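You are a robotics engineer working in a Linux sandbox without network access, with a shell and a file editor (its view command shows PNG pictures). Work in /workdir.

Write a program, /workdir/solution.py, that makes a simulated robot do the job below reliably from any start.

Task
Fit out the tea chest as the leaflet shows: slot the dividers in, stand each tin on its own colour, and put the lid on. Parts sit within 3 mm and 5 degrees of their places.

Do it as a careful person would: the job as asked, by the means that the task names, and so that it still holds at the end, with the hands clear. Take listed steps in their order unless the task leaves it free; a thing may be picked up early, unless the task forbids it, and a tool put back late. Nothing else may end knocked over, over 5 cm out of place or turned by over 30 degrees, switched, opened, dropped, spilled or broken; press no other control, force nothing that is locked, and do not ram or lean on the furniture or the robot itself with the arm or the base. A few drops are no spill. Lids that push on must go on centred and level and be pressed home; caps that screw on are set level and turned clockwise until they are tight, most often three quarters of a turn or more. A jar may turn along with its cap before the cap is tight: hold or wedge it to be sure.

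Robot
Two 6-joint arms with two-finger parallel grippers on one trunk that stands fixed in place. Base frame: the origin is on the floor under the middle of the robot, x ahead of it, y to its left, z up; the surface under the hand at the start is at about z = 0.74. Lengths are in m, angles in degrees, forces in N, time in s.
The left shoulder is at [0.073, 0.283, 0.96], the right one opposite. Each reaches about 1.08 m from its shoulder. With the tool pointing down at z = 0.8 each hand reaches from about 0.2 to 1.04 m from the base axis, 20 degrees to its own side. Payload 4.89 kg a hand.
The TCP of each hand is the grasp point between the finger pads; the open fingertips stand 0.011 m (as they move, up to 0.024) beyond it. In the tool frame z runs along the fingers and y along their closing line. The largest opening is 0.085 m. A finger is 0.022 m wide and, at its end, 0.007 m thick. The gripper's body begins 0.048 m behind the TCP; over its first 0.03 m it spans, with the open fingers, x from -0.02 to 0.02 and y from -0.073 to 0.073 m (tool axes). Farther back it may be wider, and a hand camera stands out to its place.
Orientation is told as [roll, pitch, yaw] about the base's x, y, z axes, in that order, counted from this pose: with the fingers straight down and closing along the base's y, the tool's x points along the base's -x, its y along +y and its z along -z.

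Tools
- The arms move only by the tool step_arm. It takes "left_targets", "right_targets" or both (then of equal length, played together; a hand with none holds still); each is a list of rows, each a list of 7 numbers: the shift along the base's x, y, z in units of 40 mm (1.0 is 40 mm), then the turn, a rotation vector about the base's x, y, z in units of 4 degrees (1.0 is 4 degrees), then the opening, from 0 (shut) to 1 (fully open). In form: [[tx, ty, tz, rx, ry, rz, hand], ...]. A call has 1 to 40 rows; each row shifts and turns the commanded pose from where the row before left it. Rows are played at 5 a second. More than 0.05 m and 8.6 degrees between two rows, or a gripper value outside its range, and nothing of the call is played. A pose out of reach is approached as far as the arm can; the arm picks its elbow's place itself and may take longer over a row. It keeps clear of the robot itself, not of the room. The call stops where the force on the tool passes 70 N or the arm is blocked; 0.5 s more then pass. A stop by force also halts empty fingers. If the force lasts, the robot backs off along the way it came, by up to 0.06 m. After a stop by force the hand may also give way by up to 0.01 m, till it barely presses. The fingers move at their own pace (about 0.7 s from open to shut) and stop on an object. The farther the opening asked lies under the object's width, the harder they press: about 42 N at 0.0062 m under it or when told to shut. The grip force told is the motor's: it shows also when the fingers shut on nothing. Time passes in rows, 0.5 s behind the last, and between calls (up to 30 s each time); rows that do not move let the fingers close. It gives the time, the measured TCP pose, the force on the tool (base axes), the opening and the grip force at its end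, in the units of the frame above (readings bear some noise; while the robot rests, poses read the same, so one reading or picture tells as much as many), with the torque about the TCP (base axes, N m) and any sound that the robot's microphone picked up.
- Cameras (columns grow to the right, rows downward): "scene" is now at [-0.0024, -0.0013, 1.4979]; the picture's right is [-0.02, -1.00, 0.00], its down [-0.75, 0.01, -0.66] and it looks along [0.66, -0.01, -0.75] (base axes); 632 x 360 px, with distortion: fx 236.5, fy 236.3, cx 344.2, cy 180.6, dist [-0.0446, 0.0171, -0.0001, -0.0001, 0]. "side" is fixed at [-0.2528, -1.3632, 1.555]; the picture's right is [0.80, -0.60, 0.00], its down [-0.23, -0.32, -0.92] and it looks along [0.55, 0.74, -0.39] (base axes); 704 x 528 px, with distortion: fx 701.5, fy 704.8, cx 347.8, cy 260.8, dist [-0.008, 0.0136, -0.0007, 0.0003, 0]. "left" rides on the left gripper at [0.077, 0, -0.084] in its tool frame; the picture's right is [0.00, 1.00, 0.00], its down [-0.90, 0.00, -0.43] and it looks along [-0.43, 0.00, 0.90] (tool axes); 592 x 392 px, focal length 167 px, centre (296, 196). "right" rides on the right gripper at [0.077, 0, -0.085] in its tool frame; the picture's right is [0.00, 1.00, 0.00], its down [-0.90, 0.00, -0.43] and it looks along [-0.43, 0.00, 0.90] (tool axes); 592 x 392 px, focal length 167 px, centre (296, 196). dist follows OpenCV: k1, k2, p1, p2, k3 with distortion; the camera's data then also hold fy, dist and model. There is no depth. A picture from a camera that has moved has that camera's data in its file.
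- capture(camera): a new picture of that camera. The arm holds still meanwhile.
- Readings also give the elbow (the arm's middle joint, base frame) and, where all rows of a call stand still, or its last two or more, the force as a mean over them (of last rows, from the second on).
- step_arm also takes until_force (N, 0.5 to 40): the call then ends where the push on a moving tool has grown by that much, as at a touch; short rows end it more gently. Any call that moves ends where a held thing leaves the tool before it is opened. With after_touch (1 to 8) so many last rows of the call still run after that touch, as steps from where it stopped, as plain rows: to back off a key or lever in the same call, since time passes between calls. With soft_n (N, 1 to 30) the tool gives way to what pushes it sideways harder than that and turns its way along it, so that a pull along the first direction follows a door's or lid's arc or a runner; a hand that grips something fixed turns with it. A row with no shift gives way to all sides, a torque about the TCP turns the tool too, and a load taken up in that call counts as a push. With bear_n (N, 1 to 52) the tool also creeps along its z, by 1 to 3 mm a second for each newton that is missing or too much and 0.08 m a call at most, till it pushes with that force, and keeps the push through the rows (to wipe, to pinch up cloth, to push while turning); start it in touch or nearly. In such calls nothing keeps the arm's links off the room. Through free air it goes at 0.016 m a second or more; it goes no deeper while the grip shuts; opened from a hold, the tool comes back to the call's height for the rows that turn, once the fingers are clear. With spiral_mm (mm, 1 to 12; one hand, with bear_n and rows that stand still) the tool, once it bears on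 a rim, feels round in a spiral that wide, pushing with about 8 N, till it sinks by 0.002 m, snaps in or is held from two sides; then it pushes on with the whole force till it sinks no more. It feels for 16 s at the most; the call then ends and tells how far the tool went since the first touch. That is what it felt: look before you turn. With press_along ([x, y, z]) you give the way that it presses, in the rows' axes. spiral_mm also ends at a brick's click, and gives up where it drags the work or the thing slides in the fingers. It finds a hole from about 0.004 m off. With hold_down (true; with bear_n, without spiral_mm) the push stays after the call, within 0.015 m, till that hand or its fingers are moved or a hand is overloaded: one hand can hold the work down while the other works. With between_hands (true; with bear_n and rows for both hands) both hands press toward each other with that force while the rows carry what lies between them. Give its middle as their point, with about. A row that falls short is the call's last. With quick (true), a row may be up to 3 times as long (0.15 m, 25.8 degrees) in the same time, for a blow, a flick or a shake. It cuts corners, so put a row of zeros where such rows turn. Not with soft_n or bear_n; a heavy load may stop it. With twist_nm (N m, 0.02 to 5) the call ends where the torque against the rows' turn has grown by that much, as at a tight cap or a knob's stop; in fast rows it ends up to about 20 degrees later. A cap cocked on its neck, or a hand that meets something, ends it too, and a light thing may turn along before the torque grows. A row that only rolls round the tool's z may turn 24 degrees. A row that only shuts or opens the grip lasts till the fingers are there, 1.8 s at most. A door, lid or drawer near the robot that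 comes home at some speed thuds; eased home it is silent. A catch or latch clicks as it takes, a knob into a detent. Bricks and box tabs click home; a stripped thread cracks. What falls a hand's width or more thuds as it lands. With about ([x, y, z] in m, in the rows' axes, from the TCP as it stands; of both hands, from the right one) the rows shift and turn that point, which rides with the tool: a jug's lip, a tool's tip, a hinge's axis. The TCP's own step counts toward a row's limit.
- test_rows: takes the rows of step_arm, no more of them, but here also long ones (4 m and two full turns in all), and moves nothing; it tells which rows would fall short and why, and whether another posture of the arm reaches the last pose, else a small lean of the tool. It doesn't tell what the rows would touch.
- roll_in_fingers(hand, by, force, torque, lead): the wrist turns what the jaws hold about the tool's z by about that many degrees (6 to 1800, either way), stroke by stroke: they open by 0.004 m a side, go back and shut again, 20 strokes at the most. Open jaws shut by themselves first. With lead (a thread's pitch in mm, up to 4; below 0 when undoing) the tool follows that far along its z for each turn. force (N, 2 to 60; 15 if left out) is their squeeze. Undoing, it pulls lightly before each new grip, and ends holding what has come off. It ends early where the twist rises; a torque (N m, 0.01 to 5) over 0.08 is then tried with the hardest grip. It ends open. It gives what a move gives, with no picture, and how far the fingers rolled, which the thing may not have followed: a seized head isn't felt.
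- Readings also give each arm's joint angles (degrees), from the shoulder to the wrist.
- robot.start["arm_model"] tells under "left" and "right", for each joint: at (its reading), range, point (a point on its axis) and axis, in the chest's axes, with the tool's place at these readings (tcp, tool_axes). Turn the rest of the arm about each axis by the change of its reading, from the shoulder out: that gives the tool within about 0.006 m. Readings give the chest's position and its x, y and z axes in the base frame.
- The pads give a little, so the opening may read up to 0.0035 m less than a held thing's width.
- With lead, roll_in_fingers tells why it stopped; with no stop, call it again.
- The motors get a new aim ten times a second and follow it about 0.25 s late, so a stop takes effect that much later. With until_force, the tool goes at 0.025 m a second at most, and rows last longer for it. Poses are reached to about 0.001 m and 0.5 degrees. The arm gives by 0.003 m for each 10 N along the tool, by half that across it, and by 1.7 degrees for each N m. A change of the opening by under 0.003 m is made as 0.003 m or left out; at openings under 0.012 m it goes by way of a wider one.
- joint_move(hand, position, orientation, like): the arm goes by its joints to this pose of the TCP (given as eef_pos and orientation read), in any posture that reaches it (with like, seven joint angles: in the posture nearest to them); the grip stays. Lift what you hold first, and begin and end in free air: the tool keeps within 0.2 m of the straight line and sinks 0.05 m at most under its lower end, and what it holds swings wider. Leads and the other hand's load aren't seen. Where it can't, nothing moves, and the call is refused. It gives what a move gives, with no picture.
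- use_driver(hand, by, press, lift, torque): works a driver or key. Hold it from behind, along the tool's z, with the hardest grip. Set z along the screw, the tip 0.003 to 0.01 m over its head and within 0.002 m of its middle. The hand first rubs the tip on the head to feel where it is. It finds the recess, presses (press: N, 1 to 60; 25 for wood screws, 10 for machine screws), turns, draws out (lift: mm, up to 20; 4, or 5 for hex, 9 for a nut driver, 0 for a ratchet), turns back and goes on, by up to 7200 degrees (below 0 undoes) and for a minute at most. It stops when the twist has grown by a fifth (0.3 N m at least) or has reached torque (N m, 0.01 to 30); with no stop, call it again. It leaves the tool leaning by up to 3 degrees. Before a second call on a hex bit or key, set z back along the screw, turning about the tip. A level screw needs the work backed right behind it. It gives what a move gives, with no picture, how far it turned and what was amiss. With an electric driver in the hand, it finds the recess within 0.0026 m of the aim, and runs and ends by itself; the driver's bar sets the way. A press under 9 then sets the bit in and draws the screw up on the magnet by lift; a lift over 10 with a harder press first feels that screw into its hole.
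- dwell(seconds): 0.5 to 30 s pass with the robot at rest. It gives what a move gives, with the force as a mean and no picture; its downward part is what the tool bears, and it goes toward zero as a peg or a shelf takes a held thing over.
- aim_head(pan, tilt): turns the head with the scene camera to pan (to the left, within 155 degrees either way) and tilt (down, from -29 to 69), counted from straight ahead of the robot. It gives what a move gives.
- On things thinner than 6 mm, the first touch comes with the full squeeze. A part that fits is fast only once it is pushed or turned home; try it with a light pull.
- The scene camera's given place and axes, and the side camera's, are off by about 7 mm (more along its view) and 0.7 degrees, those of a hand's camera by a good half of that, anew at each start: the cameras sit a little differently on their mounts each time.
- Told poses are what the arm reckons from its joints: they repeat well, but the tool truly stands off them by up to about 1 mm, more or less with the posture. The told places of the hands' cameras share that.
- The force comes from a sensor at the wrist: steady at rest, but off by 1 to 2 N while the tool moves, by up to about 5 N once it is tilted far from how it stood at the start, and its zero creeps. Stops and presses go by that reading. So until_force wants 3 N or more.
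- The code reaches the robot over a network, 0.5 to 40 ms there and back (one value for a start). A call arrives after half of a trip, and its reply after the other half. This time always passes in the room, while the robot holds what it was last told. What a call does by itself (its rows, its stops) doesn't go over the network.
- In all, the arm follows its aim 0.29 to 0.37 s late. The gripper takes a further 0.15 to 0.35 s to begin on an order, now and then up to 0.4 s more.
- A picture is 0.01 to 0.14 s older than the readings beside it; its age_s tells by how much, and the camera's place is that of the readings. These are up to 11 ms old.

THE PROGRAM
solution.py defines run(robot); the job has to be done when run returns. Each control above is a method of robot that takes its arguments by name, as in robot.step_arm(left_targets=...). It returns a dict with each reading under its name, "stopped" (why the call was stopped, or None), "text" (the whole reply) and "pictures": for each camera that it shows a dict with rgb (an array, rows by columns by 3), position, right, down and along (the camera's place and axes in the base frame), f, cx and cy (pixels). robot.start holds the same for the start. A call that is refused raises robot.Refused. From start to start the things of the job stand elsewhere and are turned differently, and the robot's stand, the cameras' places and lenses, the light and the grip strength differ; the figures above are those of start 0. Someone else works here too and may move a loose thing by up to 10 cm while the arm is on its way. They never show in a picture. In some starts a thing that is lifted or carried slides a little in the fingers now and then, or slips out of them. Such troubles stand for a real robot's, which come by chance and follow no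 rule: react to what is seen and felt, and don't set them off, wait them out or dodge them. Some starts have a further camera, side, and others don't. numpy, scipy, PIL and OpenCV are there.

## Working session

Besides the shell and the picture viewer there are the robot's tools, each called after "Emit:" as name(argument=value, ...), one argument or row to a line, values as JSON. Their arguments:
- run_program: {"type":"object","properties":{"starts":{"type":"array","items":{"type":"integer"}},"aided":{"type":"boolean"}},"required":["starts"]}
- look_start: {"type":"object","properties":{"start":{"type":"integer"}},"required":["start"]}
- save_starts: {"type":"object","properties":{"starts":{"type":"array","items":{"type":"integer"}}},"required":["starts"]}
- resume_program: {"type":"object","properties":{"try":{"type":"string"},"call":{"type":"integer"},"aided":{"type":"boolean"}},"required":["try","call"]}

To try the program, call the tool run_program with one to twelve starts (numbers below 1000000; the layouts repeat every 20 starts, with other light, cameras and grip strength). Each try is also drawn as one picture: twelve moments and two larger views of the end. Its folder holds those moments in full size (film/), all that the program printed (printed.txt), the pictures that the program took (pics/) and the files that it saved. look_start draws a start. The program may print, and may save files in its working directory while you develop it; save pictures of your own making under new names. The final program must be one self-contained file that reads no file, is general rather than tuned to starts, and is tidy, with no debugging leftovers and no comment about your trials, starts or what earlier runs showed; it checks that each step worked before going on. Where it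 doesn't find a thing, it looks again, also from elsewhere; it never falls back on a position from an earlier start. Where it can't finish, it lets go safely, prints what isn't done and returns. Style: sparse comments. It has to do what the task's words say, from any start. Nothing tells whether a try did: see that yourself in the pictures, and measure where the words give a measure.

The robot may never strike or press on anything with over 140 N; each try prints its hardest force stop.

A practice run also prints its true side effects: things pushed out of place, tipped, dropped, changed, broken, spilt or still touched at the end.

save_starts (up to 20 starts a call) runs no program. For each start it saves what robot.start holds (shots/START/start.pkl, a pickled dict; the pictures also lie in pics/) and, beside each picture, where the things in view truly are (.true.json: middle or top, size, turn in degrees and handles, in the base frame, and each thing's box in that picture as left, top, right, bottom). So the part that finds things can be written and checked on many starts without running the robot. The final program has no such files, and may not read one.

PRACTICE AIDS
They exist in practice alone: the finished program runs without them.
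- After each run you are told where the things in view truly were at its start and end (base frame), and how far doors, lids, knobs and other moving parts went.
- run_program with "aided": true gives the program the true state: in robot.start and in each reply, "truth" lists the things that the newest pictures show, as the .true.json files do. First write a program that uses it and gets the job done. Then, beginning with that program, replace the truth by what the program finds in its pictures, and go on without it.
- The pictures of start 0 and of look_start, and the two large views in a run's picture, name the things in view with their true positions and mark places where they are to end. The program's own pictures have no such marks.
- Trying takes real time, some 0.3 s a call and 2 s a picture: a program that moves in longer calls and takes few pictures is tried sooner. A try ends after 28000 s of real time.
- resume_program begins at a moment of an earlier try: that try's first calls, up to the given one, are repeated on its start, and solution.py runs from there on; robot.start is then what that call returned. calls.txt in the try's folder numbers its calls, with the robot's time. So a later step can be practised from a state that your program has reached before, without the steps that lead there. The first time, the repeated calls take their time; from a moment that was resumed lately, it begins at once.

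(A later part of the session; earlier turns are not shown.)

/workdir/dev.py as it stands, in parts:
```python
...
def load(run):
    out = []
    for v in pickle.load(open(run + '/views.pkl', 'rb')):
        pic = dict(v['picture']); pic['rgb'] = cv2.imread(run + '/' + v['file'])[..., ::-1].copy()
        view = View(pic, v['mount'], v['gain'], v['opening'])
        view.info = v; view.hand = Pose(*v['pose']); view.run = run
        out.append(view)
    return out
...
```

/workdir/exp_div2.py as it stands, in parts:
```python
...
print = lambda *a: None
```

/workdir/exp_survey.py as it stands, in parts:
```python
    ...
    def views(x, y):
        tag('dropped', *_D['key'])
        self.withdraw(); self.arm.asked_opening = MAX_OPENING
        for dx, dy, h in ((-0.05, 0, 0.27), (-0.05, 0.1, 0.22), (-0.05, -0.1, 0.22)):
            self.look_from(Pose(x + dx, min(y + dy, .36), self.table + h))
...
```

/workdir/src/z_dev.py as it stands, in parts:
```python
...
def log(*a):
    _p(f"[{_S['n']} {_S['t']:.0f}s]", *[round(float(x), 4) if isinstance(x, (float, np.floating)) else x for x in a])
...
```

Emit:
run_program(
  starts=[0,6,9,12,15],
  aided=true,
)

```text
start 0: the program ran to its end; ended at 475 s after 167 calls; force stops 0; side effects: none; picture: runs/031_start0/film.png
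truly, at the start (base frame, m): tea chest middle [0.613, -0.015, 0.761], turned -172.0 degrees; long divider middle [0.672, -0.173, 0.76], turned 0.0 degrees; short divider middle [0.673, -0.229, 0.76], turned 0.0 degrees; long divider middle [0.673, -0.201, 0.76], turned 0.0 degrees; short divider middle [0.673, -0.257, 0.76], turned 0.0 degrees; rooibos tin middle [0.675, 0.246, 0.772], turned -106.0 degrees; ginger tin middle [0.587, 0.337, 0.772], turned -108.0 degrees; camomile tin middle [0.751, 0.278, 0.772], turned -57.0 degrees; mint tin middle [0.606, 0.182, 0.772], turned -74.0 degrees; sencha tin middle [0.761, 0.201, 0.772], turned -108.0 degrees; assam tin middle [0.664, 0.346, 0.772], turned -57.0 degrees; berry tin middle [0.508, 0.182, 0.768], turned -42.0 degrees; rose tin middle [0.742, 0.356, 0.772], turned -74.0 degrees; oolong tin middle [0.575, 0.258, 0.772], turned -16.0 degrees; glazed lid middle [0.674, -0.378, 0.776], turned -90.0 degrees; cream tray middle [0.674, 0.269, 0.747], turned -83.0 degrees
truly, at the end (base frame, m): tea chest middle [0.613, -0.015, 0.761], turned -172.0 degrees; long divider middle [0.615, -0.062, 0.782], turned 9.0 degrees; short divider middle [0.673, -0.229, 0.76], turned 0.0 degrees; long divider middle [0.617, -0.043, 0.764], turned 8.0 degrees; short divider middle [0.673, -0.257, 0.76], turned 0.0 degrees; rooibos tin middle [0.675, 0.246, 0.772], turned -106.0 degrees; ginger tin middle [0.587, 0.337, 0.772], turned -108.0 degrees; camomile tin middle [0.751, 0.278, 0.772], turned -57.0 degrees; mint tin middle [0.606, 0.182, 0.772], turned -74.0 degrees; sencha tin middle [0.761, 0.201, 0.772], turned -108.0 degrees; assam tin middle [0.664, 0.346, 0.772], turned -57.0 degrees; berry tin middle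 [0.508, 0.182, 0.768], turned -42.0 degrees; rose tin middle [0.742, 0.356, 0.772], turned -74.0 degrees; oolong tin middle [0.575, 0.258, 0.772], turned -16.0 degrees; glazed lid middle [0.674, -0.378, 0.776], turned -90.0 degrees; black tray middle [0.673, -0.318, 0.747], turned -90.0 degrees

start 6: the program ran to its end; ended at 586 s after 258 calls; force stops 0; side effects: none; picture: runs/031_start6/film.png
truly, at the start (base frame, m): tea chest middle [0.636, -0.001, 0.761], turned -84.0 degrees; long divider middle [0.661, -0.172, 0.76], turned 2.0 degrees; short divider middle [0.662, -0.228, 0.76], turned 2.0 degrees; long divider middle [0.662, -0.2, 0.76], turned 2.0 degrees; short divider middle [0.663, -0.256, 0.76], turned 2.0 degrees; rooibos tin middle [0.618, 0.224, 0.772], turned -91.0 degrees; ginger tin middle [0.52, 0.368, 0.772], turned -108.0 degrees; camomile tin middle [0.685, 0.311, 0.772], turned -57.0 degrees; mint tin middle [0.54, 0.214, 0.772], turned -74.0 degrees; sencha tin middle [0.688, 0.211, 0.772], turned -42.0 degrees; assam tin middle [0.598, 0.378, 0.772], turned -57.0 degrees; berry tin middle [0.53, 0.291, 0.772], turned -91.0 degrees; rose tin middle [0.675, 0.388, 0.772], turned -74.0 degrees; oolong tin middle [0.608, 0.301, 0.772], turned -108.0 degrees; glazed lid middle [0.667, -0.377, 0.776], turned -88.0 degrees; cream tray middle [0.608, 0.301, 0.747], turned -83.0 degrees
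truly, at the end (base frame, m): tea chest middle [0.636, 0.0, 0.761], turned -84.0 degrees; long divider middle [0.608, -0.003, 0.764], turned 96.0 degrees; short divider middle [0.64, -0.031, 0.764], turned 6.0 degrees; long divider middle [0.666, 0.003, 0.764], turned -84.0 degrees; short divider middle [0.634, 0.03, 0.764], turned 6.0 degrees; rooibos tin middle [0.618, 0.224, 0.772], turned -91.0 degrees; ginger tin middle [0.52, 0.368, 0.772], turned -108.0 degrees; camomile tin middle [0.685, 0.311, 0.772], turned -57.0 degrees; mint tin middle [0.54, 0.214, 0.772], turned -74.0 degrees; sencha tin middle [0.688, 0.211, 0.772], turned -42.0 degrees; assam tin middle [0.598, 0.378, 0.772], turned -57.0 degrees; berry tin middle [0.53, 0.291, 0.772], turned -91.0 degrees; rose tin middle [0.675, 0.388, 0.772], turned -74.0 degrees; oolong tin middle [0.608, 0.301, 0.772], turned -108.0 degrees; glazed lid middle [0.667, -0.381, 0.776], turned -88.0 degrees; leaflet middle [0.913, 0.022, 0.873], turned -90.0 degrees

start 9: the program ran to its end; ended at 710 s after 281 calls; force stops 0; side effects: none; picture: runs/031_start9/film.png
truly, at the start (base frame, m): tea chest middle [0.655, 0.007, 0.761], turned -96.0 degrees; long divider middle [0.634, -0.168, 0.76], turned 0.0 degrees; short divider middle [0.633, -0.224, 0.76], turned 0.0 degrees; long divider middle [0.634, -0.196, 0.76], turned 0.0 degrees; short divider middle [0.633, -0.252, 0.76], turned 0.0 degrees; rooibos tin middle [0.688, 0.206, 0.772], turned -94.0 degrees; ginger tin middle [0.599, 0.356, 0.772], turned -111.0 degrees; camomile tin middle [0.778, 0.287, 0.772], turned -121.0 degrees; mint tin middle [0.59, 0.187, 0.772], turned -44.0 degrees; sencha tin middle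 [0.766, 0.212, 0.772], turned -111.0 degrees; assam tin middle [0.677, 0.362, 0.772], turned -60.0 degrees; berry tin middle [0.604, 0.278, 0.772], turned -94.0 degrees; rose tin middle [0.754, 0.367, 0.772], turned -77.0 degrees; oolong tin middle [0.682, 0.284, 0.772], turned -111.0 degrees; glazed lid middle [0.632, -0.373, 0.776], turned -90.0 degrees; cream tray middle [0.682, 0.284, 0.747], turned -86.0 degrees
truly, at the end (base frame, m): tea chest middle [0.654, 0.011, 0.761], turned -95.0 degrees; long divider middle [0.682, 0.009, 0.764], turned 85.0 degrees; short divider middle [0.633, -0.224, 0.76], turned 0.0 degrees; long divider middle [0.564, 0.02, 0.799], turned 85.0 degrees; short divider middle [0.633, -0.252, 0.76], turned 0.0 degrees; rooibos tin middle [0.688, 0.206, 0.772], turned -94.0 degrees; ginger tin middle [0.599, 0.356, 0.772], turned -111.0 degrees; camomile tin middle [0.778, 0.287, 0.772], turned -121.0 degrees; mint tin middle [0.59, 0.187, 0.772], turned -44.0 degrees; sencha tin middle [0.766, 0.212, 0.772], turned -111.0 degrees; assam tin middle [0.677, 0.362, 0.772], turned -60.0 degrees; berry tin middle [0.604, 0.278, 0.772], turned -94.0 degrees; rose tin middle [0.754, 0.367, 0.772], turned -77.0 degrees; oolong tin middle [0.682, 0.284, 0.772], turned -111.0 degrees; glazed lid middle [0.632, -0.373, 0.776], turned -90.0 degrees; black tray middle [0.633, -0.313, 0.747], turned -90.0 degrees

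start 12: the program ran to its end; ended at 616 s after 285 calls; force stops 0; side effects: none; picture: runs/031_start12/film.png
truly, at the start (base frame, m): tea chest middle [0.57, 0.011, 0.761], turned -92.0 degrees; long divider middle [0.647, -0.172, 0.76], turned 3.0 degrees; short divider middle [0.65, -0.228, 0.76], turned 3.0 degrees; long divider middle [0.649, -0.2, 0.76], turned 3.0 degrees; short divider middle [0.651, -0.256, 0.76], turned 3.0 degrees; rooibos tin middle [0.631, 0.189, 0.772], turned -99.0 degrees; ginger tin middle [0.557, 0.347, 0.772], turned -116.0 degrees; camomile tin middle [0.711, 0.266, 0.772], turned -65.0 degrees; mint tin middle [0.553, 0.191, 0.772], turned -82.0 degrees; sencha tin middle [0.705, 0.167, 0.772], turned -46.0 degrees; assam tin middle [0.635, 0.345, 0.772], turned -65.0 degrees; berry tin middle [0.555, 0.269, 0.772], turned -99.0 degrees; rose tin middle [0.713, 0.344, 0.772], turned -82.0 degrees; oolong tin middle [0.633, 0.267, 0.772], turned -116.0 degrees; glazed lid middle [0.657, -0.377, 0.776], turned -87.0 degrees; cream tray middle [0.633, 0.267, 0.747], turned -91.0 degrees
truly, at the end (base frame, m): tea chest middle [0.574, 0.012, 0.761], turned -93.0 degrees; long divider middle [0.603, -0.015, 0.77], turned 74.0 degrees; short divider middle [0.65, -0.228, 0.76], turned 3.0 degrees; long divider middle [0.633, -0.201, 0.76], turned 2.0 degrees; short divider middle [0.651, -0.256, 0.76], turned 3.0 degrees; rooibos tin middle [0.631, 0.189, 0.772], turned -99.0 degrees; ginger tin middle [0.557, 0.347, 0.772], turned -116.0 degrees; camomile tin middle [0.711, 0.266, 0.772], turned -65.0 degrees; mint tin middle [0.553, 0.191, 0.772], turned -82.0 degrees; sencha tin middle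 [0.705, 0.167, 0.772], turned -46.0 degrees; assam tin middle [0.635, 0.345, 0.772], turned -65.0 degrees; berry tin middle [0.555, 0.269, 0.772], turned -99.0 degrees; rose tin middle [0.713, 0.344, 0.772], turned -82.0 degrees; oolong tin middle [0.633, 0.267, 0.772], turned -116.0 degrees; glazed lid middle [0.657, -0.377, 0.776], turned -87.0 degrees; cream tray middle [0.633, 0.267, 0.747], turned -91.0 degrees

start 15: the program ran to its end; ended at 485 s after 207 calls; force stops 0; side effects: none; picture: runs/031_start15/film.png
truly, at the start (base frame, m): tea chest middle [0.664, -0.003, 0.761], turned -91.0 degrees; long divider middle [0.693, -0.207, 0.76], turned -21.0 degrees; short divider middle [0.673, -0.259, 0.76], turned -21.0 degrees; long divider middle [0.683, -0.233, 0.76], turned -21.0 degrees; short divider middle [0.663, -0.285, 0.76], turned -21.0 degrees; rooibos tin middle [0.506, 0.148, 0.768], turned 124.0 degrees; ginger tin middle [0.568, 0.343, 0.772], turned -112.0 degrees; camomile tin middle [0.748, 0.283, 0.772], turned 84.0 degrees; mint tin middle [0.577, 0.187, 0.772], turned -78.0 degrees; sencha tin middle [0.733, 0.197, 0.772], turned -112.0 degrees; assam tin middle [0.646, 0.348, 0.772], turned -61.0 degrees; berry tin middle [0.619, 0.268, 0.772], turned -157.0 degrees; rose tin middle [0.723, 0.352, 0.772], turned -78.0 degrees; oolong tin middle [0.645, 0.193, 0.772], turned 11.0 degrees; glazed lid middle [0.62, -0.398, 0.776], turned -111.0 degrees; cream tray middle [0.65, 0.27, 0.747], turned -87.0 degrees
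truly, at the end (base frame, m): tea chest middle [0.664, -0.005, 0.761], turned -90.0 degrees; long divider middle [0.693, -0.004, 0.764], turned 90.0 degrees; short divider middle [0.673, -0.259, 0.76], turned -21.0 degrees; long divider middle [0.822, 0.105, 0.742], turned 90.0 degrees; short divider middle [0.663, -0.286, 0.76], turned -21.0 degrees; rooibos tin middle [0.506, 0.148, 0.768], turned 124.0 degrees; ginger tin middle [0.568, 0.343, 0.772], turned -112.0 degrees; camomile tin middle [0.748, 0.283, 0.772], turned 84.0 degrees; mint tin middle [0.577, 0.187, 0.772], turned -78.0 degrees; sencha tin middle [0.733, 0.197, 0.772], turned -112.0 degrees; assam tin middle [0.646, 0.348, 0.772], turned -61.0 degrees; berry tin middle [0.619, 0.268, 0.772], turned -157.0 degrees; rose tin middle [0.723, 0.352, 0.772], turned -78.0 degrees; oolong tin middle [0.645, 0.193, 0.772], turned 11.0 degrees; glazed lid middle [0.62, -0.398, 0.776], turned -111.0 degrees; leaflet middle [0.938, 0.009, 0.873], turned -89.0 degrees
```

```bash
cd /workdir && cat > dnote.py <<'E'
import sys,re,pickle
for run in sys.argv[1:]:
    print('==',run); V=pickle.load(open(run+'/views.pkl','rb'))
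    for l in open(run+'/log.txt'):
        if 'search chest' in l: continue
        if 'NOTE' in l or 'SETBACK' in l or 'Error' in l or re.search(r'\] divider <',l) or ('stopped' in l and 'TOUCH' not in l and 'left the tool' not in l):
            l=re.sub(r"drop planned \('fit_divider', \('(\w+)'.*\) ",r'drop \1 ',l)
            T=''
            if 'NOTE lying' in l:
                n=int(l[1:].split()[0]); vs=[v for v in V if v['n']<=n][-4:]; k=vs[-1]['tag'][1]
                T={(*t['centre'],t['yaw'],t['tilt']) for v in vs for t in v['truth'] or [] if k+' div' in t['name'] and not(t['centre'][2] in(.76,.764) and t['tilt']<1)}
            print(l.rstrip()[:200].replace('NOTE ','').replace(' 0.0 0.0>','>'), T)
E
python3 dnote.py runs/031_* | grep -v "slipped out"
```

```text
== runs/031_start0
[31 72s] divider <671.9 -200.6 743.1 | 0.1> 0.863 0.2166 
[34 78s] drop long 23.9248 
[51 104s] lying <625.9 -98.0 791.4 | 11.7 4.7 90.6> 0.2593 0.2519 {(0.626, -0.103, 0.799, 8.0, 0)}
[53 123s] divider <624.0 -103.6 775.4 | 8.0> 0.8293 0.2738 
[70 153s] fitted ('long', 0, 0.029, 0) 
[74 167s] divider <672.1 -172.9 743.1 | 0.1> 0.8125 0.2491 
[78 174s] drop long 41.1569 
[96 201s] lying <672.7 -44.2 745.3 | 212.4 -19.2 -15.0> 0.2033 0.0681 {(0.615, -0.062, 0.782, 9.0, 11)}
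[106 249s] SETBACK no long divider is to be seen 
[117 274s] lying <673.0 -48.7 742.2 | 27.5 19.9 17.9> 0.2125 0.0424 {(0.615, -0.062, 0.782, 9.0, 11)}
[125 321s] SETBACK no long divider is to be seen 
[137 347s] lying <675.4 -44.5 737.8 | 208.9 -19.7 -8.7> 0.2255 0.0802 {(0.615, -0.062, 0.782, 9.0, 11)}
[145 393s] SETBACK no long divider is to be seen 
[155 416s] lying <671.4 -43.9 742.8 | 33.1 20.8 15.6> 0.1515 0.0155 {(0.615, -0.062, 0.782, 9.0, 11)}
[164 462s] SETBACK no long divider is to be seen 
== runs/031_start12
[34 79s] divider <647.9 -172.3 743.9 | 1.9> 0.9545 0.2356 
[37 85s] drop long 59.4827 
[58 119s] lying <638.7 178.7 759.2 | 81.0 11.3 -11.8> 0.2045 0.0481 {(0.6, 0.003, 0.782, 87.0, 11)}
[64 151s] divider <649.1 -200.3 743.9 | 1.9> 0.9773 0.2472 
[87 192s] divider not home 
[96 207s] divider not home 
[119 244s] divider not home 
[120 246s] SETBACK the long divider doesn't go into its slots 
[133 270s] lying <638.1 -202.5 760.5 | 1.0 1.3 79.9> 0.2023 0.2748 {(0.593, -0.001, 0.769, 82.0, 90)}
[139 302s] divider <639.4 -200.1 743.9 | 1.9> 1.0 0.4431 
[153 328s] divider not home 
[163 346s] divider not home 
[173 364s] divider not home 
[175 368s] SETBACK the long divider doesn't go into its slots 
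[188 393s] lying <621.1 68.9 788.0 | -91.7 23.3 65.6> 0.1571 0.0287 {(0.598, -0.007, 0.77, 79.0, 90)}
[194 426s] divider <637.1 -200.6 743.9 | 2.0> 1.0 0.5291 
[206 450s] divider not home 
[216 468s] divider not home 
[226 486s] divider not home 
[227 488s] SETBACK the long divider doesn't go into its slots 
[240 513s] lying <623.8 73.4 777.6 | 267.4 23.0 56.0> 0.1767 0.0369 {(0.6, -0.012, 0.77, 76.0, 90)}
[244 539s] divider <634.1 -200.7 743.9 | 2.1> 1.0 0.3772 
[257 564s] divider not home 
[267 580s] divider not home 
[278 599s] divider not home 
[279 601s] SETBACK the long divider doesn't go into its slots 
== runs/031_start15
[32 76s] divider <692.1 -206.3 743.0 | -20.7> 0.863 0.1143 
[35 82s] drop long 58.2645 
[53 114s] lying <706.9 62.8 742.9 | 89.0 14.9 50.7> 0.1098 0.0133 {(0.692, -0.014, 0.782, 89.0, 11)}
[57 149s] divider <682.1 -232.5 743.0 | -20.6> 0.9846 0.1377 
[77 187s] divider not home 
[105 245s] divider not home 
[129 298s] divider not home 
[130 300s] SETBACK the long divider doesn't go into its slots 
[144 326s] lying <674.0 -19.7 767.9 | 80.5 11.7 -2.6> 0.4607 0.2766 {(0.675, -0.02, 0.769, 80.0, 92)}
[144 326s] pinch <682.2 34.9 778.1 | 80.5 11.7 -2.6> 
[170 390s] fitted ('long', 0, 0.029, 0) 
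[178 412s] divider <680.3 -231.8 743.0 | -20.1> 0.9538 0.1208 
[181 418s] drop long 31.4642 
[196 444s] lying <824.6 -11.3 741.1 | 91.1 0.1 -4.4> 0.4753 0.1684 {(0.826, -0.012, 0.742, 90.0, 90)}
[196 444s] pinch <822.0 40.7 762.3 | -88.9 -0.1 4.4> 
[199 464s] pinch touch 0.0178 
[200 466s] drag <824.6 -11.3 741.1 | -88.9> <822.3 108.6 741.1 | -88.9> 
[205 483s] SETBACK the right arm fell short of its aim 
== runs/031_start6
[36 79s] divider <660.4 -173.2 743.7 | 1.8> 0.875 0.2097 
[39 85s] drop long 22.2142 
[51 104s] lying <726.5 5.4 794.1 | 93.7 3.2 95.6> 0.1123 0.1284 {(0.725, 0.007, 0.799, -84.0, 0)}
[56 139s] divider <661.4 -201.5 743.7 | 1.8> 0.8409 0.2013 
[73 174s] fitted ('long', 0, 0.029, 0) 
[82 213s] SETBACK no long divider is to be seen 
[92 237s] lying <788.4 13.9 741.0 | 96.4 -0.1 -4.4> 0.3446 0.1335 {(0.789, 0.015, 0.742, -84.0, 90)}
[92 237s] pinch <781.0 65.4 762.4 | -83.6 0.1 4.4> 
[94 258s] pinch touch 0.0016 
[96 261s] drop long 28.7783 
[111 287s] lying <638.6 33.8 773.1 | 232.2 13.3 12.8> 0.6809 0.548 {(0.638, 0.035, 0.775, 52.0, 77)}
[111 287s] pinch <601.0 -7.1 781.4 | 52.2 -13.3 -12.8> 
[142 363s] fitted ('long', 0, -0.029, 0) 
[149 380s] divider <661.6 -229.3 743.7 | 1.8> 1.0 0.4653 
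[152 386s] drop short 43.895 
[169 412s] lying <639.0 -57.8 782.3 | 185.8 -1.6 -1.7> 0.6724 0.9749 {(0.639, -0.057, 0.783, 6.0, 90)}
[169 412s] pinch <587.9 -63.6 805.0 | 5.8 1.6 1.7> 
[198 482s] fitted ('short', 0.031, 0, 90) 
[203 492s] divider <662.1 -257.5 743.7 | 1.7> 0.8636 0.4074 
[209 499s] divider <662.5 -257.3 743.7 | 1.9> 0.9659 0.3832 
[213 506s] drop short 64.8214 
[234 540s] lying <625.0 30.4 787.7 | 5.1 7.1 -81.2> 0.2011 0.0813 {(0.624, 0.03, 0.787, 6.0, 9)}
[236 549s] divider <624.8 28.8 771.7 | 6.1> 0.6582 0.1366 
[256 583s] fitted ('short', -0.031, 0, 90) 
== runs/031_start9
[32 74s] divider <634.4 -168.6 743.5 | -0.7> 0.6875 0.2123 
[35 80s] drop long 62.922 
[54 113s] lying <733.3 1.3 764.1 | 263.6 -0.4 -75.1> 0.0053 0.0786 {(0.682, -0.007, 0.782, 84.0, 12)}
[60 150s] divider <633.6 -196.4 743.5 | -0.4> 0.8125 0.1928 
[79 184s] divider not home 
[99 218s] divider not home 
[108 236s] divider not home 
[109 238s] SETBACK the long divider doesn't go into its slots 
[123 264s] lying <676.9 -8.2 768.0 | 78.5 11.9 -1.4> 0.7605 0.5339 {(0.677, -0.008, 0.769, 79.0, 90)}
[123 264s] pinch <687.3 46.0 778.1 | 78.5 11.9 -1.4> 
[161 346s] divider not home 
[177 375s] fitted ('long', 0, 0.029, 0) 
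[182 393s] divider <629.9 -196.5 743.5 | -0.3> 0.7188 0.2449 
[185 399s] drop long 57.7287 
[205 433s] lying <694.2 191.9 748.9 | 87.0 -2.0 18.2> 0.1545 0.0074 {(0.564, 0.02, 0.799, 85.0, 0)}
[213 482s] SETBACK no long divider is to be seen 
[224 502s] lying <689.8 186.3 758.0 | 90.6 -1.1 27.5> 0.112 0.0257 {(0.564, 0.02, 0.799, 85.0, 0)}
[234 548s] SETBACK no long divider is to be seen 
[244 570s] lying <695.1 192.1 748.4 | 90.0 -3.5 21.9> 0.1235 0.0135 {(0.564, 0.02, 0.799, 85.0, 0)}
[255 621s] SETBACK no long divider is to be seen 
[266 644s] lying <686.8 119.4 762.3 | 98.6 -16.8 29.8> 0.1189 0.0119 {(0.564, 0.02, 0.799, 85.0, 0)}
[278 697s] SETBACK no long divider is to be seen 
```

```bash
cd /workdir; ls; wc -l src/*; cat mk.sh mkfinal.sh mkexp.sh
```

```text
__pycache__
crop.py
dev.py
dig.py
dnote.py
drops.py
exp_all.py
exp_div.py
exp_div2.py
exp_survey.py
exp_topple.py
fallen.py
lint.py
mk.sh
mkexp.sh
mkfinal.sh
mont.py
note.py
old
ov.py
pics
runs
shots
show_truth.py
solution.py
src
start0
t1.py
t10.py
t11.py
t12.py
t13.py
t14.py
t15.py
t16.py
t17.py
t18.py
t19.py
t2.py
t20.py
t21.py
t22.py
t23.py
t24.py
t25.py
t26.py
t27.py
t28.py
t29.py
t3.py
t30.py
t31.py
t32.py
t33.py
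t34.py
t35.py
t36.py
t37.py
t38.py
t39.py
t4.py
t40.py
t5.py
t6.py
t7.py
t8.py
t9.py
t_div.py
t_tin.py
v
  166 src/a_base.py
  168 src/b_pictures.py
   84 src/c_chest.py
  112 src/d_wood.py
   82 src/e_tins.py
  163 src/f_fallen.py
  131 src/g_arm.py
  871 src/h_job.py
   82 src/z_dev.py
   42 src/zz_drop.py
 1901 total
cd /workdir; cat src/[a-y]_*.py src/z_dev.py > solution.py; python3 -m py_compile solution.py
cd /workdir; cat src/[a-y]_*.py | grep -vE '^\s*(log|tag)\(' > solution.py; python3 -m py_compile solution.py
cd /workdir; cat src/[a-y]_*.py src/z_dev.py src/zz_drop.py $1 > solution.py; python3 -m py_compile solution.py
```

```bash
cd /workdir; cat src/a_base.py src/b_pictures.py src/c_chest.py src/d_wood.py
```

```text
"""Fits out the tea chest in the leaflet's order: long dividers, short dividers, tins row by row, lid.

Lengths are in metres and angles in degrees. A thing's pose is that of the middle of its foot.
"""
import itertools
import warnings

import cv2
import numpy as np
from scipy.optimize import differential_evolution, least_squares
from scipy.spatial.transform import Rotation

warnings.filterwarnings("ignore", "Gimbal lock")

TABLE_Z = 0.74
TRAY_FLOOR = 0.004
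WALL_RANGE = (0.41, 0.89)

CHEST_HALF = (0.105, 0.099)
LINER_HALF = (0.091, 0.085)
LIP_HALF = (0.0995, 0.0935)
FLOOR, SHOULDER, RIM = 0.008, 0.034, 0.0426
CELL_PITCH = np.array([0.062, 0.058])
PATCH_PITCH = np.array([0.06186, 0.05783])
PATCH_HALF = (0.0254, 0.0237)

DIVIDER_LENGTH = {"long": 0.189, "short": 0.177}
DIVIDER_HEIGHT, DIVIDER_THICKNESS = 0.032, 0.004
# Kind, middle and direction of each divider in the chest's frame.
SLOTS = [("long", 0, 0.029, 0), ("long", 0, -0.029, 0), ("short", 0.031, 0, 90), ("short", -0.031, 0, 90)]

TIN_RADIUS, TIN_HEIGHT = 0.022, 0.056
# Column, row and colour of each tea's patch, in the order of the leaflet.
TEAS = {
    "camomile": (1, 1, (140, 110, 22)),
    "ginger": (0, 1, (150, 70, 14)),
    "rooibos": (-1, 1, (112, 28, 18)),
    "assam": (1, 0, (36, 62, 104)),
    "sencha": (0, 0, (30, 88, 78)),
    "mint": (-1, 0, (46, 82, 28)),
    "oolong": (1, -1, (30, 28, 26)),
    "rose": (0, -1, (138, 82, 86)),
    "berry": (-1, -1, (56, 28, 60)),
}

LID_HALF = (0.105, 0.099)
LID_WALL, LID_HEIGHT, KNOB_TOP = 0.005, 0.039, 0.064

CREAM = np.array([150.0, 122.0, 88.0])
WOOD = np.array([132.0, 92.0, 57.0])
DIVIDER_COLOUR = {"long": np.array([56.0, 40.0, 32.0]), "short": np.array([150.0, 122.0, 92.0])}

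UP = np.array([0.0, 0.0, 1.0])
ALL_AXES = ("x", "y", "z", "yaw", "pitch", "roll")


class Trouble(Exception):
    """Something that keeps the job from going on."""


# ---------------------------------------------------------------- geometry

def wrap(angle, period=360):
    return (angle + period / 2) % period - period / 2


def best_of(scored):
    return max(scored, key=lambda item: item[-1])


class Pose:
    """A place and an attitude. The yaw isn't wrapped, so that it tells how far a wrist is wound."""

    def __init__(self, x=0.0, y=0.0, z=0.0, yaw=0.0, pitch=0.0, roll=0.0):
        self.values = np.array([x, y, z, yaw, pitch, roll], float)
        self.x, self.y, self.z, self.yaw, self.pitch, self.roll = self.values
        self.place = self.values[:3]
        self.axes = Rotation.from_euler("ZYX", self.values[3:], degrees=True).as_matrix()

    @staticmethod
    def of(place, axes, near_yaw):
        yaw, pitch, roll = Rotation.from_matrix(axes).as_euler("ZYX", degrees=True)
        return Pose(*place, near_yaw + wrap(yaw - near_yaw), pitch, roll)

    def __mul__(self, other):
        return Pose.of(self.world(other.place), self.axes @ other.axes, self.yaw + other.yaw)

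    def __invert__(self):
        return Pose.of(self.local(np.zeros(3)), self.axes.T, -self.yaw)

    def world(self, points):
        return np.asarray(points, float) @ self.axes.T + self.place

    def local(self, points):
        return (np.asarray(points, float) - self.place) @ self.axes

    def but(self, **changes):
        return Pose(**{**dict(zip(ALL_AXES, self.values)), **changes})

    def raised(self, height):
        return self.but(z=self.z + height)

    def apart(self, other):
        return float(np.hypot(self.x - other.x, self.y - other.y))


def cell_pose(chest, tea):
    return chest * Pose(*(CELL_PITCH * TEAS[tea][:2]), FLOOR)


def slot_pose(chest, slot):
    _, x, y, yaw = slot
    return chest * Pose(x, y, FLOOR, yaw)


def box(pose, half_x, half_y, height):
    return pose, np.array([-half_x, -half_y, 0]), np.array([half_x, half_y, height])


def corners(solid):
    pose, low, high = solid
    return pose.world(list(itertools.product(*zip(low, high))))


def walls(pose, half, thickness, height):
    return [box(pose * Pose(yaw=yaw) * Pose(half[axis] - thickness / 2), thickness / 2, half[1 - axis], height)
            for axis, yaw in ((0, 0), (1, 90), (0, 180), (1, 270))]


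def lid_walls(pose):
    return walls(pose, LID_HALF, LID_WALL, LID_HEIGHT)


def divider_box(pose, kind):
    return box(pose, DIVIDER_LENGTH[kind] / 2 + 0.001, DIVIDER_THICKNESS, DIVIDER_HEIGHT + 0.001)


def tin_boxes(pose):
    return [box(pose * Pose(yaw=yaw), TIN_RADIUS + 0.001, 0.01, TIN_HEIGHT + 0.001) for yaw in (0, 45, 90, 135)]


def unblocked(eye, points, boxes):
    clear = np.ones(len(points), bool)
    for pose, low, high in boxes:
        start = pose.local(eye)
        ray = pose.local(points) - start
        ray[np.abs(ray) < 1e-9] = 1e-9
        a, b = (low - start) / ray, (high - start) / ray
        enter, leave = np.minimum(a, b).max(1), np.maximum(a, b).min(1)
        clear &= (enter > leave) | (enter > 0.985) | (leave < 0)
    return clear


def clearance(points, boxes):
    """The least gap between the points and the boxes, below zero if one lies within."""
    return min(np.maximum(low - pose.local(points), pose.local(points) - high).max(-1).min()
               for pose, low, high in boxes)


def outside(points, boxes, margin=0.0):
    clear = np.ones(points.shape[:-1], bool)
    for pose, _, high in boxes:
        clear &= (np.abs(pose.local(points))[..., :2] > high[:2] + margin).any(-1)
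    return clear


# ---------------------------------------------------------------- pictures

class View:
    """A picture with its camera. mount corrects the told place: a shift and a turn in the camera's axes."""

    def __init__(self, picture, mount=(0,) * 6, gain=1.0, opening=None):
        self.picture, self.opening = picture, opening
        self.rgb = picture["rgb"].astype(np.float32) * np.float32(gain)
        self.smooth = cv2.GaussianBlur(self.rgb, (0, 0), 0.7)
        u, _, v = np.linalg.svd(np.array([picture[axis] for axis in ("right", "down", "along")], float))
        self.told_axes = u @ v
        self.remount(mount)

    def remount(self, mount):
        self.eye = np.asarray(self.picture["position"], float) + np.asarray(mount[:3]) @ self.told_axes
        self.axes = Rotation.from_rotvec(mount[3:], degrees=True).as_matrix() @ self.told_axes

    def project(self, points):
        picture = self.picture
        seen = (np.asarray(points, float) - self.eye) @ self.axes.T
        xy = seen[..., :2] / np.maximum(seen[..., 2:], 1e-4)
        if picture.get("dist") is not None:
            r2 = np.minimum((xy ** 2).sum(-1, keepdims=True), 3)
            xy = xy * (1 + picture["dist"][0] * r2 + picture["dist"][1] * r2 ** 2)
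        return xy * [picture["f"], picture.get("fy", picture["f"])] + [picture["cx"] - 0.5, picture["cy"] - 0.5]

    def shows(self, pixels):
        """Which pixels lie in the picture and beside the camera's own gripper."""
        height, width = self.rgb.shape[:2]
        u, v = pixels[..., 0], pixels[..., 1]
        inside = (u > 4) & (u < width - 5) & (v > 4) & (v < height - 5)
        if self.opening is None:
            return inside
        f = self.picture["f"]
        x, y = np.abs(u - self.picture["cx"]) / f, (v - self.picture["cy"]) / f
        past_tips = y < 0.04 + 0.8 * self.opening + 0.55 * np.maximum(x - 0.52, 0)
        between = (x < self.opening * 3.9 - 0.035) & (y < 0.7)
        return inside & (past_tips | between)

    def sees(self, points, boxes=()):
        return self.shows(self.project(points)) & unblocked(self.eye, points, boxes)

    def sample(self, pixels, sharp=False):
        grid = np.clip(pixels, -9, 9999).astype(np.float32).reshape(len(pixels), -1, 2)
        image = self.rgb if sharp else self.smooth
        colours = cv2.remap(image, grid[..., 0], grid[..., 1], cv2.INTER_LINEAR, borderMode=cv2.BORDER_REPLICATE)
        return colours.reshape(*pixels.shape[:-1], 3)

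    def colour(self, points, boxes=()):
        seen = self.sees(points, boxes)
        return np.median(self.sample(self.project(points[seen])), 0) if seen.sum() >= 3 else None

    def plan(self, middle, half, step):
        """The level plane around a pose as a map, x along the columns and y along the rows.

        Returns its points, their colours and which of them the picture shows.
        """
        axis = np.arange(-round(half / step), round(half / step) + 1) * step
        x, y = np.meshgrid(middle.x + axis, middle.y + axis)
        points = np.stack([x, y, np.full_like(x, middle.z)], -1)
        pixels = self.project(points)
        return points, self.sample(pixels, sharp=True), self.shows(pixels)


def tint(rgb, light=0.3):
    """Colour features that depend little on shade."""
    logs = np.log(np.asarray(rgb, np.float32) + 8)
    return np.stack([logs[..., 0] - logs[..., 1], logs[..., 2] - logs[..., 1], light * logs.mean(-1)], -1)


def likeness(rgb, colour, spread, light=0.3):
    return np.exp(-((tint(rgb, light) - tint(colour, light)) ** 2).sum(-1) / (2 * spread ** 2))


# ---------------------------------------------------------------- edge fitting
# An edge model is an array of rows: point, tangent, outward direction, colour step outward (zeros: any step).

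WIDE_REACHES = (16, 10, 6, 4, 2.5, 2.5)


def edge_line(start, end, outward, contrast=(0, 0, 0), count=9):
    start, end = np.array(start, float), np.array(end, float)
    tangent = (end - start) / np.linalg.norm(end - start)
    step = np.array(contrast, float) / max(np.linalg.norm(contrast), 1e-9)
    return np.hstack([np.linspace(start, end, count), np.tile(np.r_[tangent, outward, step], (count, 1))])


def edge_rectangle(middle, half, contrast=(0, 0, 0), count=9, part=0.8):
    sides = []
    for outward in np.array([[1.0, 0, 0], [0, 1, 0], [-1, 0, 0], [0, -1, 0]]):
        centre = middle + outward * [*half, 0]
        along = np.cross(UP, outward) * [*half, 0] * part
        sides.append(edge_line(centre - along, centre + along, outward, contrast, count))
    return np.vstack(sides)


def circle(count):
    angles = np.arange(count) * 2 * np.pi / count
    return np.c_[np.cos(angles), np.sin(angles), np.zeros(count)]


def edge_circle(radius, height, count=72):
    outward = circle(count)
    return np.hstack([radius * outward + height * UP, np.cross(UP, outward), outward, 0 * outward])


class Sighting:
    """Where a picture shows the edges of a model, looked for within reach pixels of the given pose."""

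    def __init__(self, view, edges, pose, reach, boxes=()):
        edges = edges[view.sees(pose.world(edges[:, :3]), boxes)]
        points = pose.world(edges[:, :3])
        pixels = view.project(points)
        self.view, self.expected = view, len(edges)
        self.edges, self.pixels, self.normals = edges, pixels, pixels
        if not self.expected:
            return
        along, outward = (view.project(points + 1e-4 * edges[:, k:k + 3] @ pose.axes.T) - pixels for k in (3, 6))
        along /= np.linalg.norm(along, axis=1, keepdims=True) + 1e-12
        normals = along[:, ::-1] * [1, -1]
        normals *= np.sign((normals * outward).sum(1, keepdims=True))
        offsets = np.arange(-reach - 0.75, reach + 0.76, 0.25)
        line = pixels[:, None] + offsets[:, None] * normals[:, None]
        profile = sum(view.sample(line + shift * along[:, None]) for shift in (-1, 0, 1)) / 3
        slope, offsets = profile[:, 6:] - profile[:, :-6], offsets[3:-3]
        signed = (slope * edges[:, None, 9:]).sum(-1)
        strength = np.where(edges[:, 9:].any(1)[:, None], signed, np.linalg.norm(slope, axis=-1))
        peaks = np.zeros_like(strength)
        middle = strength[:, 1:-1]
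        peaks[:, 1:-1] = middle * (middle >= strength[:, :-2]) * (middle >= strength[:, 2:])
        best = (peaks * (1 - 0.5 * (offsets / reach) ** 2)).argmax(1)
        top = peaks[np.arange(len(best)), best]
        weight = np.clip(strength - 0.7 * top[:, None], 0, None) * (np.abs(offsets - offsets[best, None]) < 1.6)
        shift = (weight * offsets).sum(1) / (weight.sum(1) + 1e-9)
        found = top > 3
        self.edges, self.normals = edges[found], normals[found]
        self.pixels = (pixels + shift[:, None] * normals)[found]

    def misses(self, pose):
        return ((self.view.project(pose.world(self.edges[:, :3])) - self.pixels) * self.normals).sum(1)

    def support(self, pose):
        return (np.abs(self.misses(pose)) < 0.8).sum() / max(self.expected, 1)


def fit_pose(views, model, pose, free=("x", "y", "yaw"), reaches=(6, 4, 2.5, 2.5)):
    """Fits the free parts of a pose, in its own axes. model(pose) gives edges and the boxes that may hide them.

    Returns the pose and the share of its visible edges that the pictures bear out.
    """
    unit = np.array([0.001 if name in ("x", "y", "z") else 0.5 for name in free])

    def shifted(change):
        return pose * Pose(**dict(zip(free, change * unit)))

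    def misses(change):
        trial = shifted(change)
        return np.concatenate([sighting.misses(trial) for sighting in sightings] + [0.02 * change])

    for reach in reaches:
        edges, boxes = model(pose)
        sightings = [Sighting(view, edges, pose, reach, boxes) for view in views]
        if sum(len(sighting.edges) for sighting in sightings) < 10:
            return pose, 0.0
        pose = shifted(least_squares(misses, np.zeros(len(free)), loss="cauchy", f_scale=reach / 6).x)
    return pose, min(sighting.support(pose) for sighting in sightings)


# ---------------------------------------------------------------- the chest

def chest_boxes(chest, slots=(), teas=()):
    boxes = walls(chest, np.subtract(LIP_HALF, 0.001), 0.008, RIM)
    boxes += [divider_box(slot_pose(chest, slot), slot[0]) for slot in slots]
    return boxes + [part for tea in teas for part in tin_boxes(cell_pose(chest, tea))]


def chest_model(slots=(), teas=(), others=()):
    """The chest with these slots and cells filled; others are further boxes in the way."""
    parts = [edge_rectangle(np.r_[PATCH_PITCH * (column, row), FLOOR], PATCH_HALF, CREAM - colour, 7)
             for tea, (column, row, colour) in TEAS.items() if tea not in teas]
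    if slots:
        parts.append(edge_rectangle(UP * RIM, LINER_HALF, count=36, part=0.93))
        parts.append(edge_rectangle(UP * SHOULDER, CHEST_HALF, count=24, part=0.93))
    edges = np.vstack(parts)
    return lambda pose: (edges, chest_boxes(pose, slots, teas) + list(others))


def chest_probes(teas):
    probes = []
    for tea, (column, row, colour) in TEAS.items():
        z, spread = (FLOOR + TIN_HEIGHT, 0.011) if tea in teas else (FLOOR, 0.014)
        probes += [(*(CELL_PITCH * (column, row) + (dx, dy)), z, *tint(colour))
                   for dx in (-spread, spread) for dy in (-spread, spread)]
    rim = edge_rectangle(UP * RIM, np.add(LINER_HALF, 0.005), count=5)
    return np.array(probes + [(*point, *tint(WOOD)) for point in rim[:, :3]])


def correlation(seen, expected, weight):
    """Normalised correlation over the first axis, each colour feature about its own mean."""
    count = weight.sum(0) + 1e-6
    seen, expected = (weight * (a - (weight * a).sum(0) / count) for a in (seen, expected))
    energy = ((seen ** 2).sum((0, -1)) + 0.3) * ((expected ** 2).sum((0, -1)) + 0.3)
    return (seen * expected).sum((0, -1)) / np.sqrt(energy)


def search_chest(view, near, half, teas=(), yaws=np.arange(-180, 180, 10), step=0.006):
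    probes, margin = chest_probes(teas), int(0.15 / step)
    maps = {}
    for z in set(probes[:, 2]):
        points, rgb, valid = view.plan(near.raised(z), half + margin * step, step)
        maps[z] = tint(cv2.blur(rgb, (3, 3))), valid[..., None].astype(np.float32)
    size = len(points) - 2 * margin
    best, best_score = near, -1
    for yaw in yaws:
        offsets = np.round(Pose(yaw=yaw).world(probes[:, :3]) / step).astype(int) + margin
        seen, weight = (np.array([maps[z][k][row:row + size, column:column + size]
                                  for z, (column, row, _) in zip(probes[:, 2], offsets)]) for k in (0, 1))
        score = correlation(seen, probes[:, None, None, 3:].astype(np.float32), weight)
        score *= np.minimum(weight.mean((0, -1)) / 0.6, 1)
        row, column = np.unravel_index(score.argmax(), score.shape)
        if score[row, column] > best_score:
            best, best_score = Pose(*points[row + margin, column + margin, :2], near.z, yaw), score[row, column]
    if step > 0.003:
        return search_chest(view, best, 0.012, teas, best.yaw + np.arange(-10, 11, 2), 0.002)
    return best, float(best_score)


def calibrate(views, chests):
    model, state = chest_model(), np.r_[np.zeros(6), chests[-1].values[:4]]
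    unit = np.array([0.001] * 3 + [0.2] * 3 + [0.001] * 3 + [0.5])

    def misses(change):
        trial = state + change * unit
        for view in views:
            view.remount(trial[:6])
        return np.concatenate([sighting.misses(Pose(*trial[6:])) for sighting in sightings])

    for _ in range(3):
        sightings = [Sighting(view, model(chest)[0], chest, 2.5, chest_boxes(chest))
                     for view, chest in zip(views, chests)]
        state = state + unit * least_squares(misses, np.zeros(10), loss="cauchy", f_scale=0.5).x
        misses(np.zeros(10))
        chests = [Pose(*state[6:])] * len(views)
    return state[:6], chests[0], min(sighting.support(chests[0]) for sighting in sightings)


def white_balance(views, chest):
    lines = chest.world(edge_rectangle(UP * FLOOR, CELL_PITCH / 2, count=15, part=2)[:, :3])
    colours = [view.colour(lines, chest_boxes(chest)) for view in views]
    return CREAM / np.median([colour for colour in colours if colour is not None], 0)


# ---------------------------------------------------------------- dividers, lid and wall

def ridges(rgb, colour, step, width, light):
    """How much each place of a map looks like a strip of wood of this colour, under this width."""
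    rgb = cv2.GaussianBlur(rgb, (0, 0), 0.001 / step)
    warmth = np.maximum(rgb[..., 0] - 0.8 * rgb[..., 2], 0)
    disc = cv2.getStructuringElement(cv2.MORPH_ELLIPSE, (int(width / step) | 1,) * 2)
    above = cv2.morphologyEx(warmth, cv2.MORPH_TOPHAT, disc)
    crest = np.clip(4 * warmth / (cv2.dilate(warmth, disc) + 1) - 2.4, 0, 1)
    return np.minimum(above / (warmth + 16) / 0.25, 1) * crest * likeness(rgb, colour, 0.25, light)


def sweep(feature, points, lines, yaws, step, allowed):
    """The best pose on a map for a figure of weighted lines (start, end, weight), and its score."""
    radius = int(0.16 / step)
    dots = np.vstack([np.c_[np.linspace(start, end, 150), np.full(150, weight / 150)] for start, end, weight in lines])
    best, best_score = None, -np.inf
    for yaw in yaws:
        kernel = np.zeros((2 * radius + 1,) * 2, np.float32)
        columns, rows = np.round(dots[:, :2] @ Pose(yaw=yaw).axes[:2, :2].T / step).astype(int).T + radius
        np.add.at(kernel, (rows, columns), dots[:, 2])
        score = cv2.filter2D(feature.astype(np.float32), -1, kernel, borderType=cv2.BORDER_CONSTANT) * allowed
        at = np.unravel_index(score.argmax(), score.shape)
        if score[at] > best_score:
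            best, best_score = Pose(*points[at], yaw), float(score[at])
    return best, best_score


def search_divider(view, kind, near, half, avoid=(), yaws=np.arange(-90, 90, 1.5), step=0.0015):
    points, rgb, valid = view.plan(near.raised(DIVIDER_HEIGHT), half + 0.1, step)
    clear = outside(points, avoid, 0.004)
    end = DIVIDER_LENGTH[kind] / 2
    lines = [((-end, 0), (end, 0), 1)]
    lines += [((side * (end + 0.002), 0), (side * (end + 0.009), 0), -0.15) for side in (-1, 1)]
    allowed = clear & (np.abs(points - near.place)[..., :2] < half).all(-1)
    strips = ridges(rgb, DIVIDER_COLOUR[kind], step, 0.018, 0.5) * valid * clear
    pose, score = sweep(strips, points, lines, yaws, step, allowed)
    return pose.raised(-DIVIDER_HEIGHT), score


def kind_of(view, divider):
    """The long dividers are of dark wood and the short ones of light wood."""
    colour = view.colour(divider.world(np.linspace((-0.08, 0, DIVIDER_HEIGHT), (0.08, 0, DIVIDER_HEIGHT), 60)))
    return None if colour is None else "long" if colour[1] < 62 else "short"


def divider_model(kind, anywhere=False):
    """The flanks of a divider's top edge, before the black tray or before anything."""
    end, side, top = DIVIDER_LENGTH[kind] / 2 - 0.008, DIVIDER_THICKNESS / 2, DIVIDER_HEIGHT
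    fall = (0, 0, 0) if anywhere else (-1, -0.4, 0.2) if kind == "long" else (-1, -1, -1)
    edges = np.vstack([edge_line((-end, sign * side, top), (end, sign * side, top), (0, sign, 0), fall, 50)
                       for sign in (-1, 1)])
    return lambda pose: (edges[np.abs(np.abs(edges[:, 0]) - 0.031) > 0.006], ())


def find_end(view, kind, pose, reach=0.02, step=0.00025):
    """The divider's pose, shifted along itself to where its near end shows, and how clearly it does."""
    along = np.arange(-reach - 0.01, reach + 0.01, step) - DIVIDER_LENGTH[kind] / 2
    x, y = np.meshgrid(along, [-0.004, -0.0008, 0, 0.0008, 0.004])
    pixels = view.project(pose.world(np.dstack([x, y, 0 * x + DIVIDER_HEIGHT])))
    colours = tint(view.sample(pixels) + 6, 0.5)
    strip = colours[1:4].mean(0)
    relief = np.tanh(np.minimum(*(np.linalg.norm(strip - colours[k], axis=1) for k in (0, 4))) / 0.15)
    wide, fine = int(0.01 / step), int(0.0015 / step)
    jumps = np.zeros(len(along))
    for k in range(fine, len(along) - fine):
        jumps[k] = np.tanh(np.linalg.norm(strip[k:k + fine].mean(0) - strip[k - fine:k].mean(0)) / 0.4)
    best, best_score = 0, -1.0
    for k in np.flatnonzero(view.shows(pixels[2, wide - 2 * fine:-wide - 2 * fine])) + wide:
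        rise = relief[k:k + wide].mean() - relief[k - 2 * fine:k].mean()
        score = max(jumps[k] - jumps[k + 2 * fine:k + 2 * wide].max(), 0) * rise
        if score > best_score:
            best, best_score = along[k] - step / 2 + DIVIDER_LENGTH[kind] / 2, float(score)
    return pose * Pose(best), best_score


def search_lid(view, near, half, avoid=(), step=0.002):
    points, rgb, valid = view.plan(near.raised(LID_HEIGHT), half + 0.13, step)
    clear = outside(points, avoid)
    x, y = np.subtract(LID_HALF, LID_WALL / 2)
    frame = [(x, y), (-x, y), (-x, -y), (x, -y)]
    lines = [(frame[k - 1], frame[k], 0.25) for k in range(4)]
    strips = ridges(rgb, WOOD, step, 0.012, 0.3) * valid * clear
    pose, score = sweep(strips, points, lines, np.arange(-180, 0, 1.5), step, clear)
    return pose.raised(-LID_HEIGHT), score


def lid_model(pose):
    inner = edge_rectangle(UP * LID_HEIGHT, np.subtract(LID_HALF, LID_WALL), (1, 0.3, -0.3), 30, 0.92)
    outer = edge_rectangle(UP * LID_HEIGHT, LID_HALF, (-0.8, 0.3, 0.5), 30, 0.92)
    return np.vstack([inner, outer]), [box(pose, 0.013, 0.013, KNOB_TOP)]


def measure_lid(views, guesses):
    """The lid's pose that the views bear out best, tilted only if it clearly is, and how well they do."""
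    fits = []
    for guess in guesses:
        level = fit_pose(views, lid_model, guess, ALL_AXES[:4], WIDE_REACHES)
        tilted, support = fit_pose(views, lid_model, level[0], ALL_AXES, WIDE_REACHES)
        fits += [level, (tilted, support - 0.07)]
    return best_of(fits)


def search_wall(view, table, step=0.003):
    """Where on the left the green table ends at the wall, and how clearly it does."""
    points, rgb, valid = view.plan(Pose(0.65, np.mean(WALL_RANGE), table), np.ptp(WALL_RANGE) / 2, step)
    redness = cv2.GaussianBlur(tint(rgb)[..., 0], (0, 0), 1)
    rise = (np.clip(redness[6:] - redness[:-6], -0.1, 0.25) * valid[3:-3]).mean(1)
    row = np.convolve(rise, np.ones(5), "same").argmax()
    return points[row + 3, 0, 1], float(rise[row])
```

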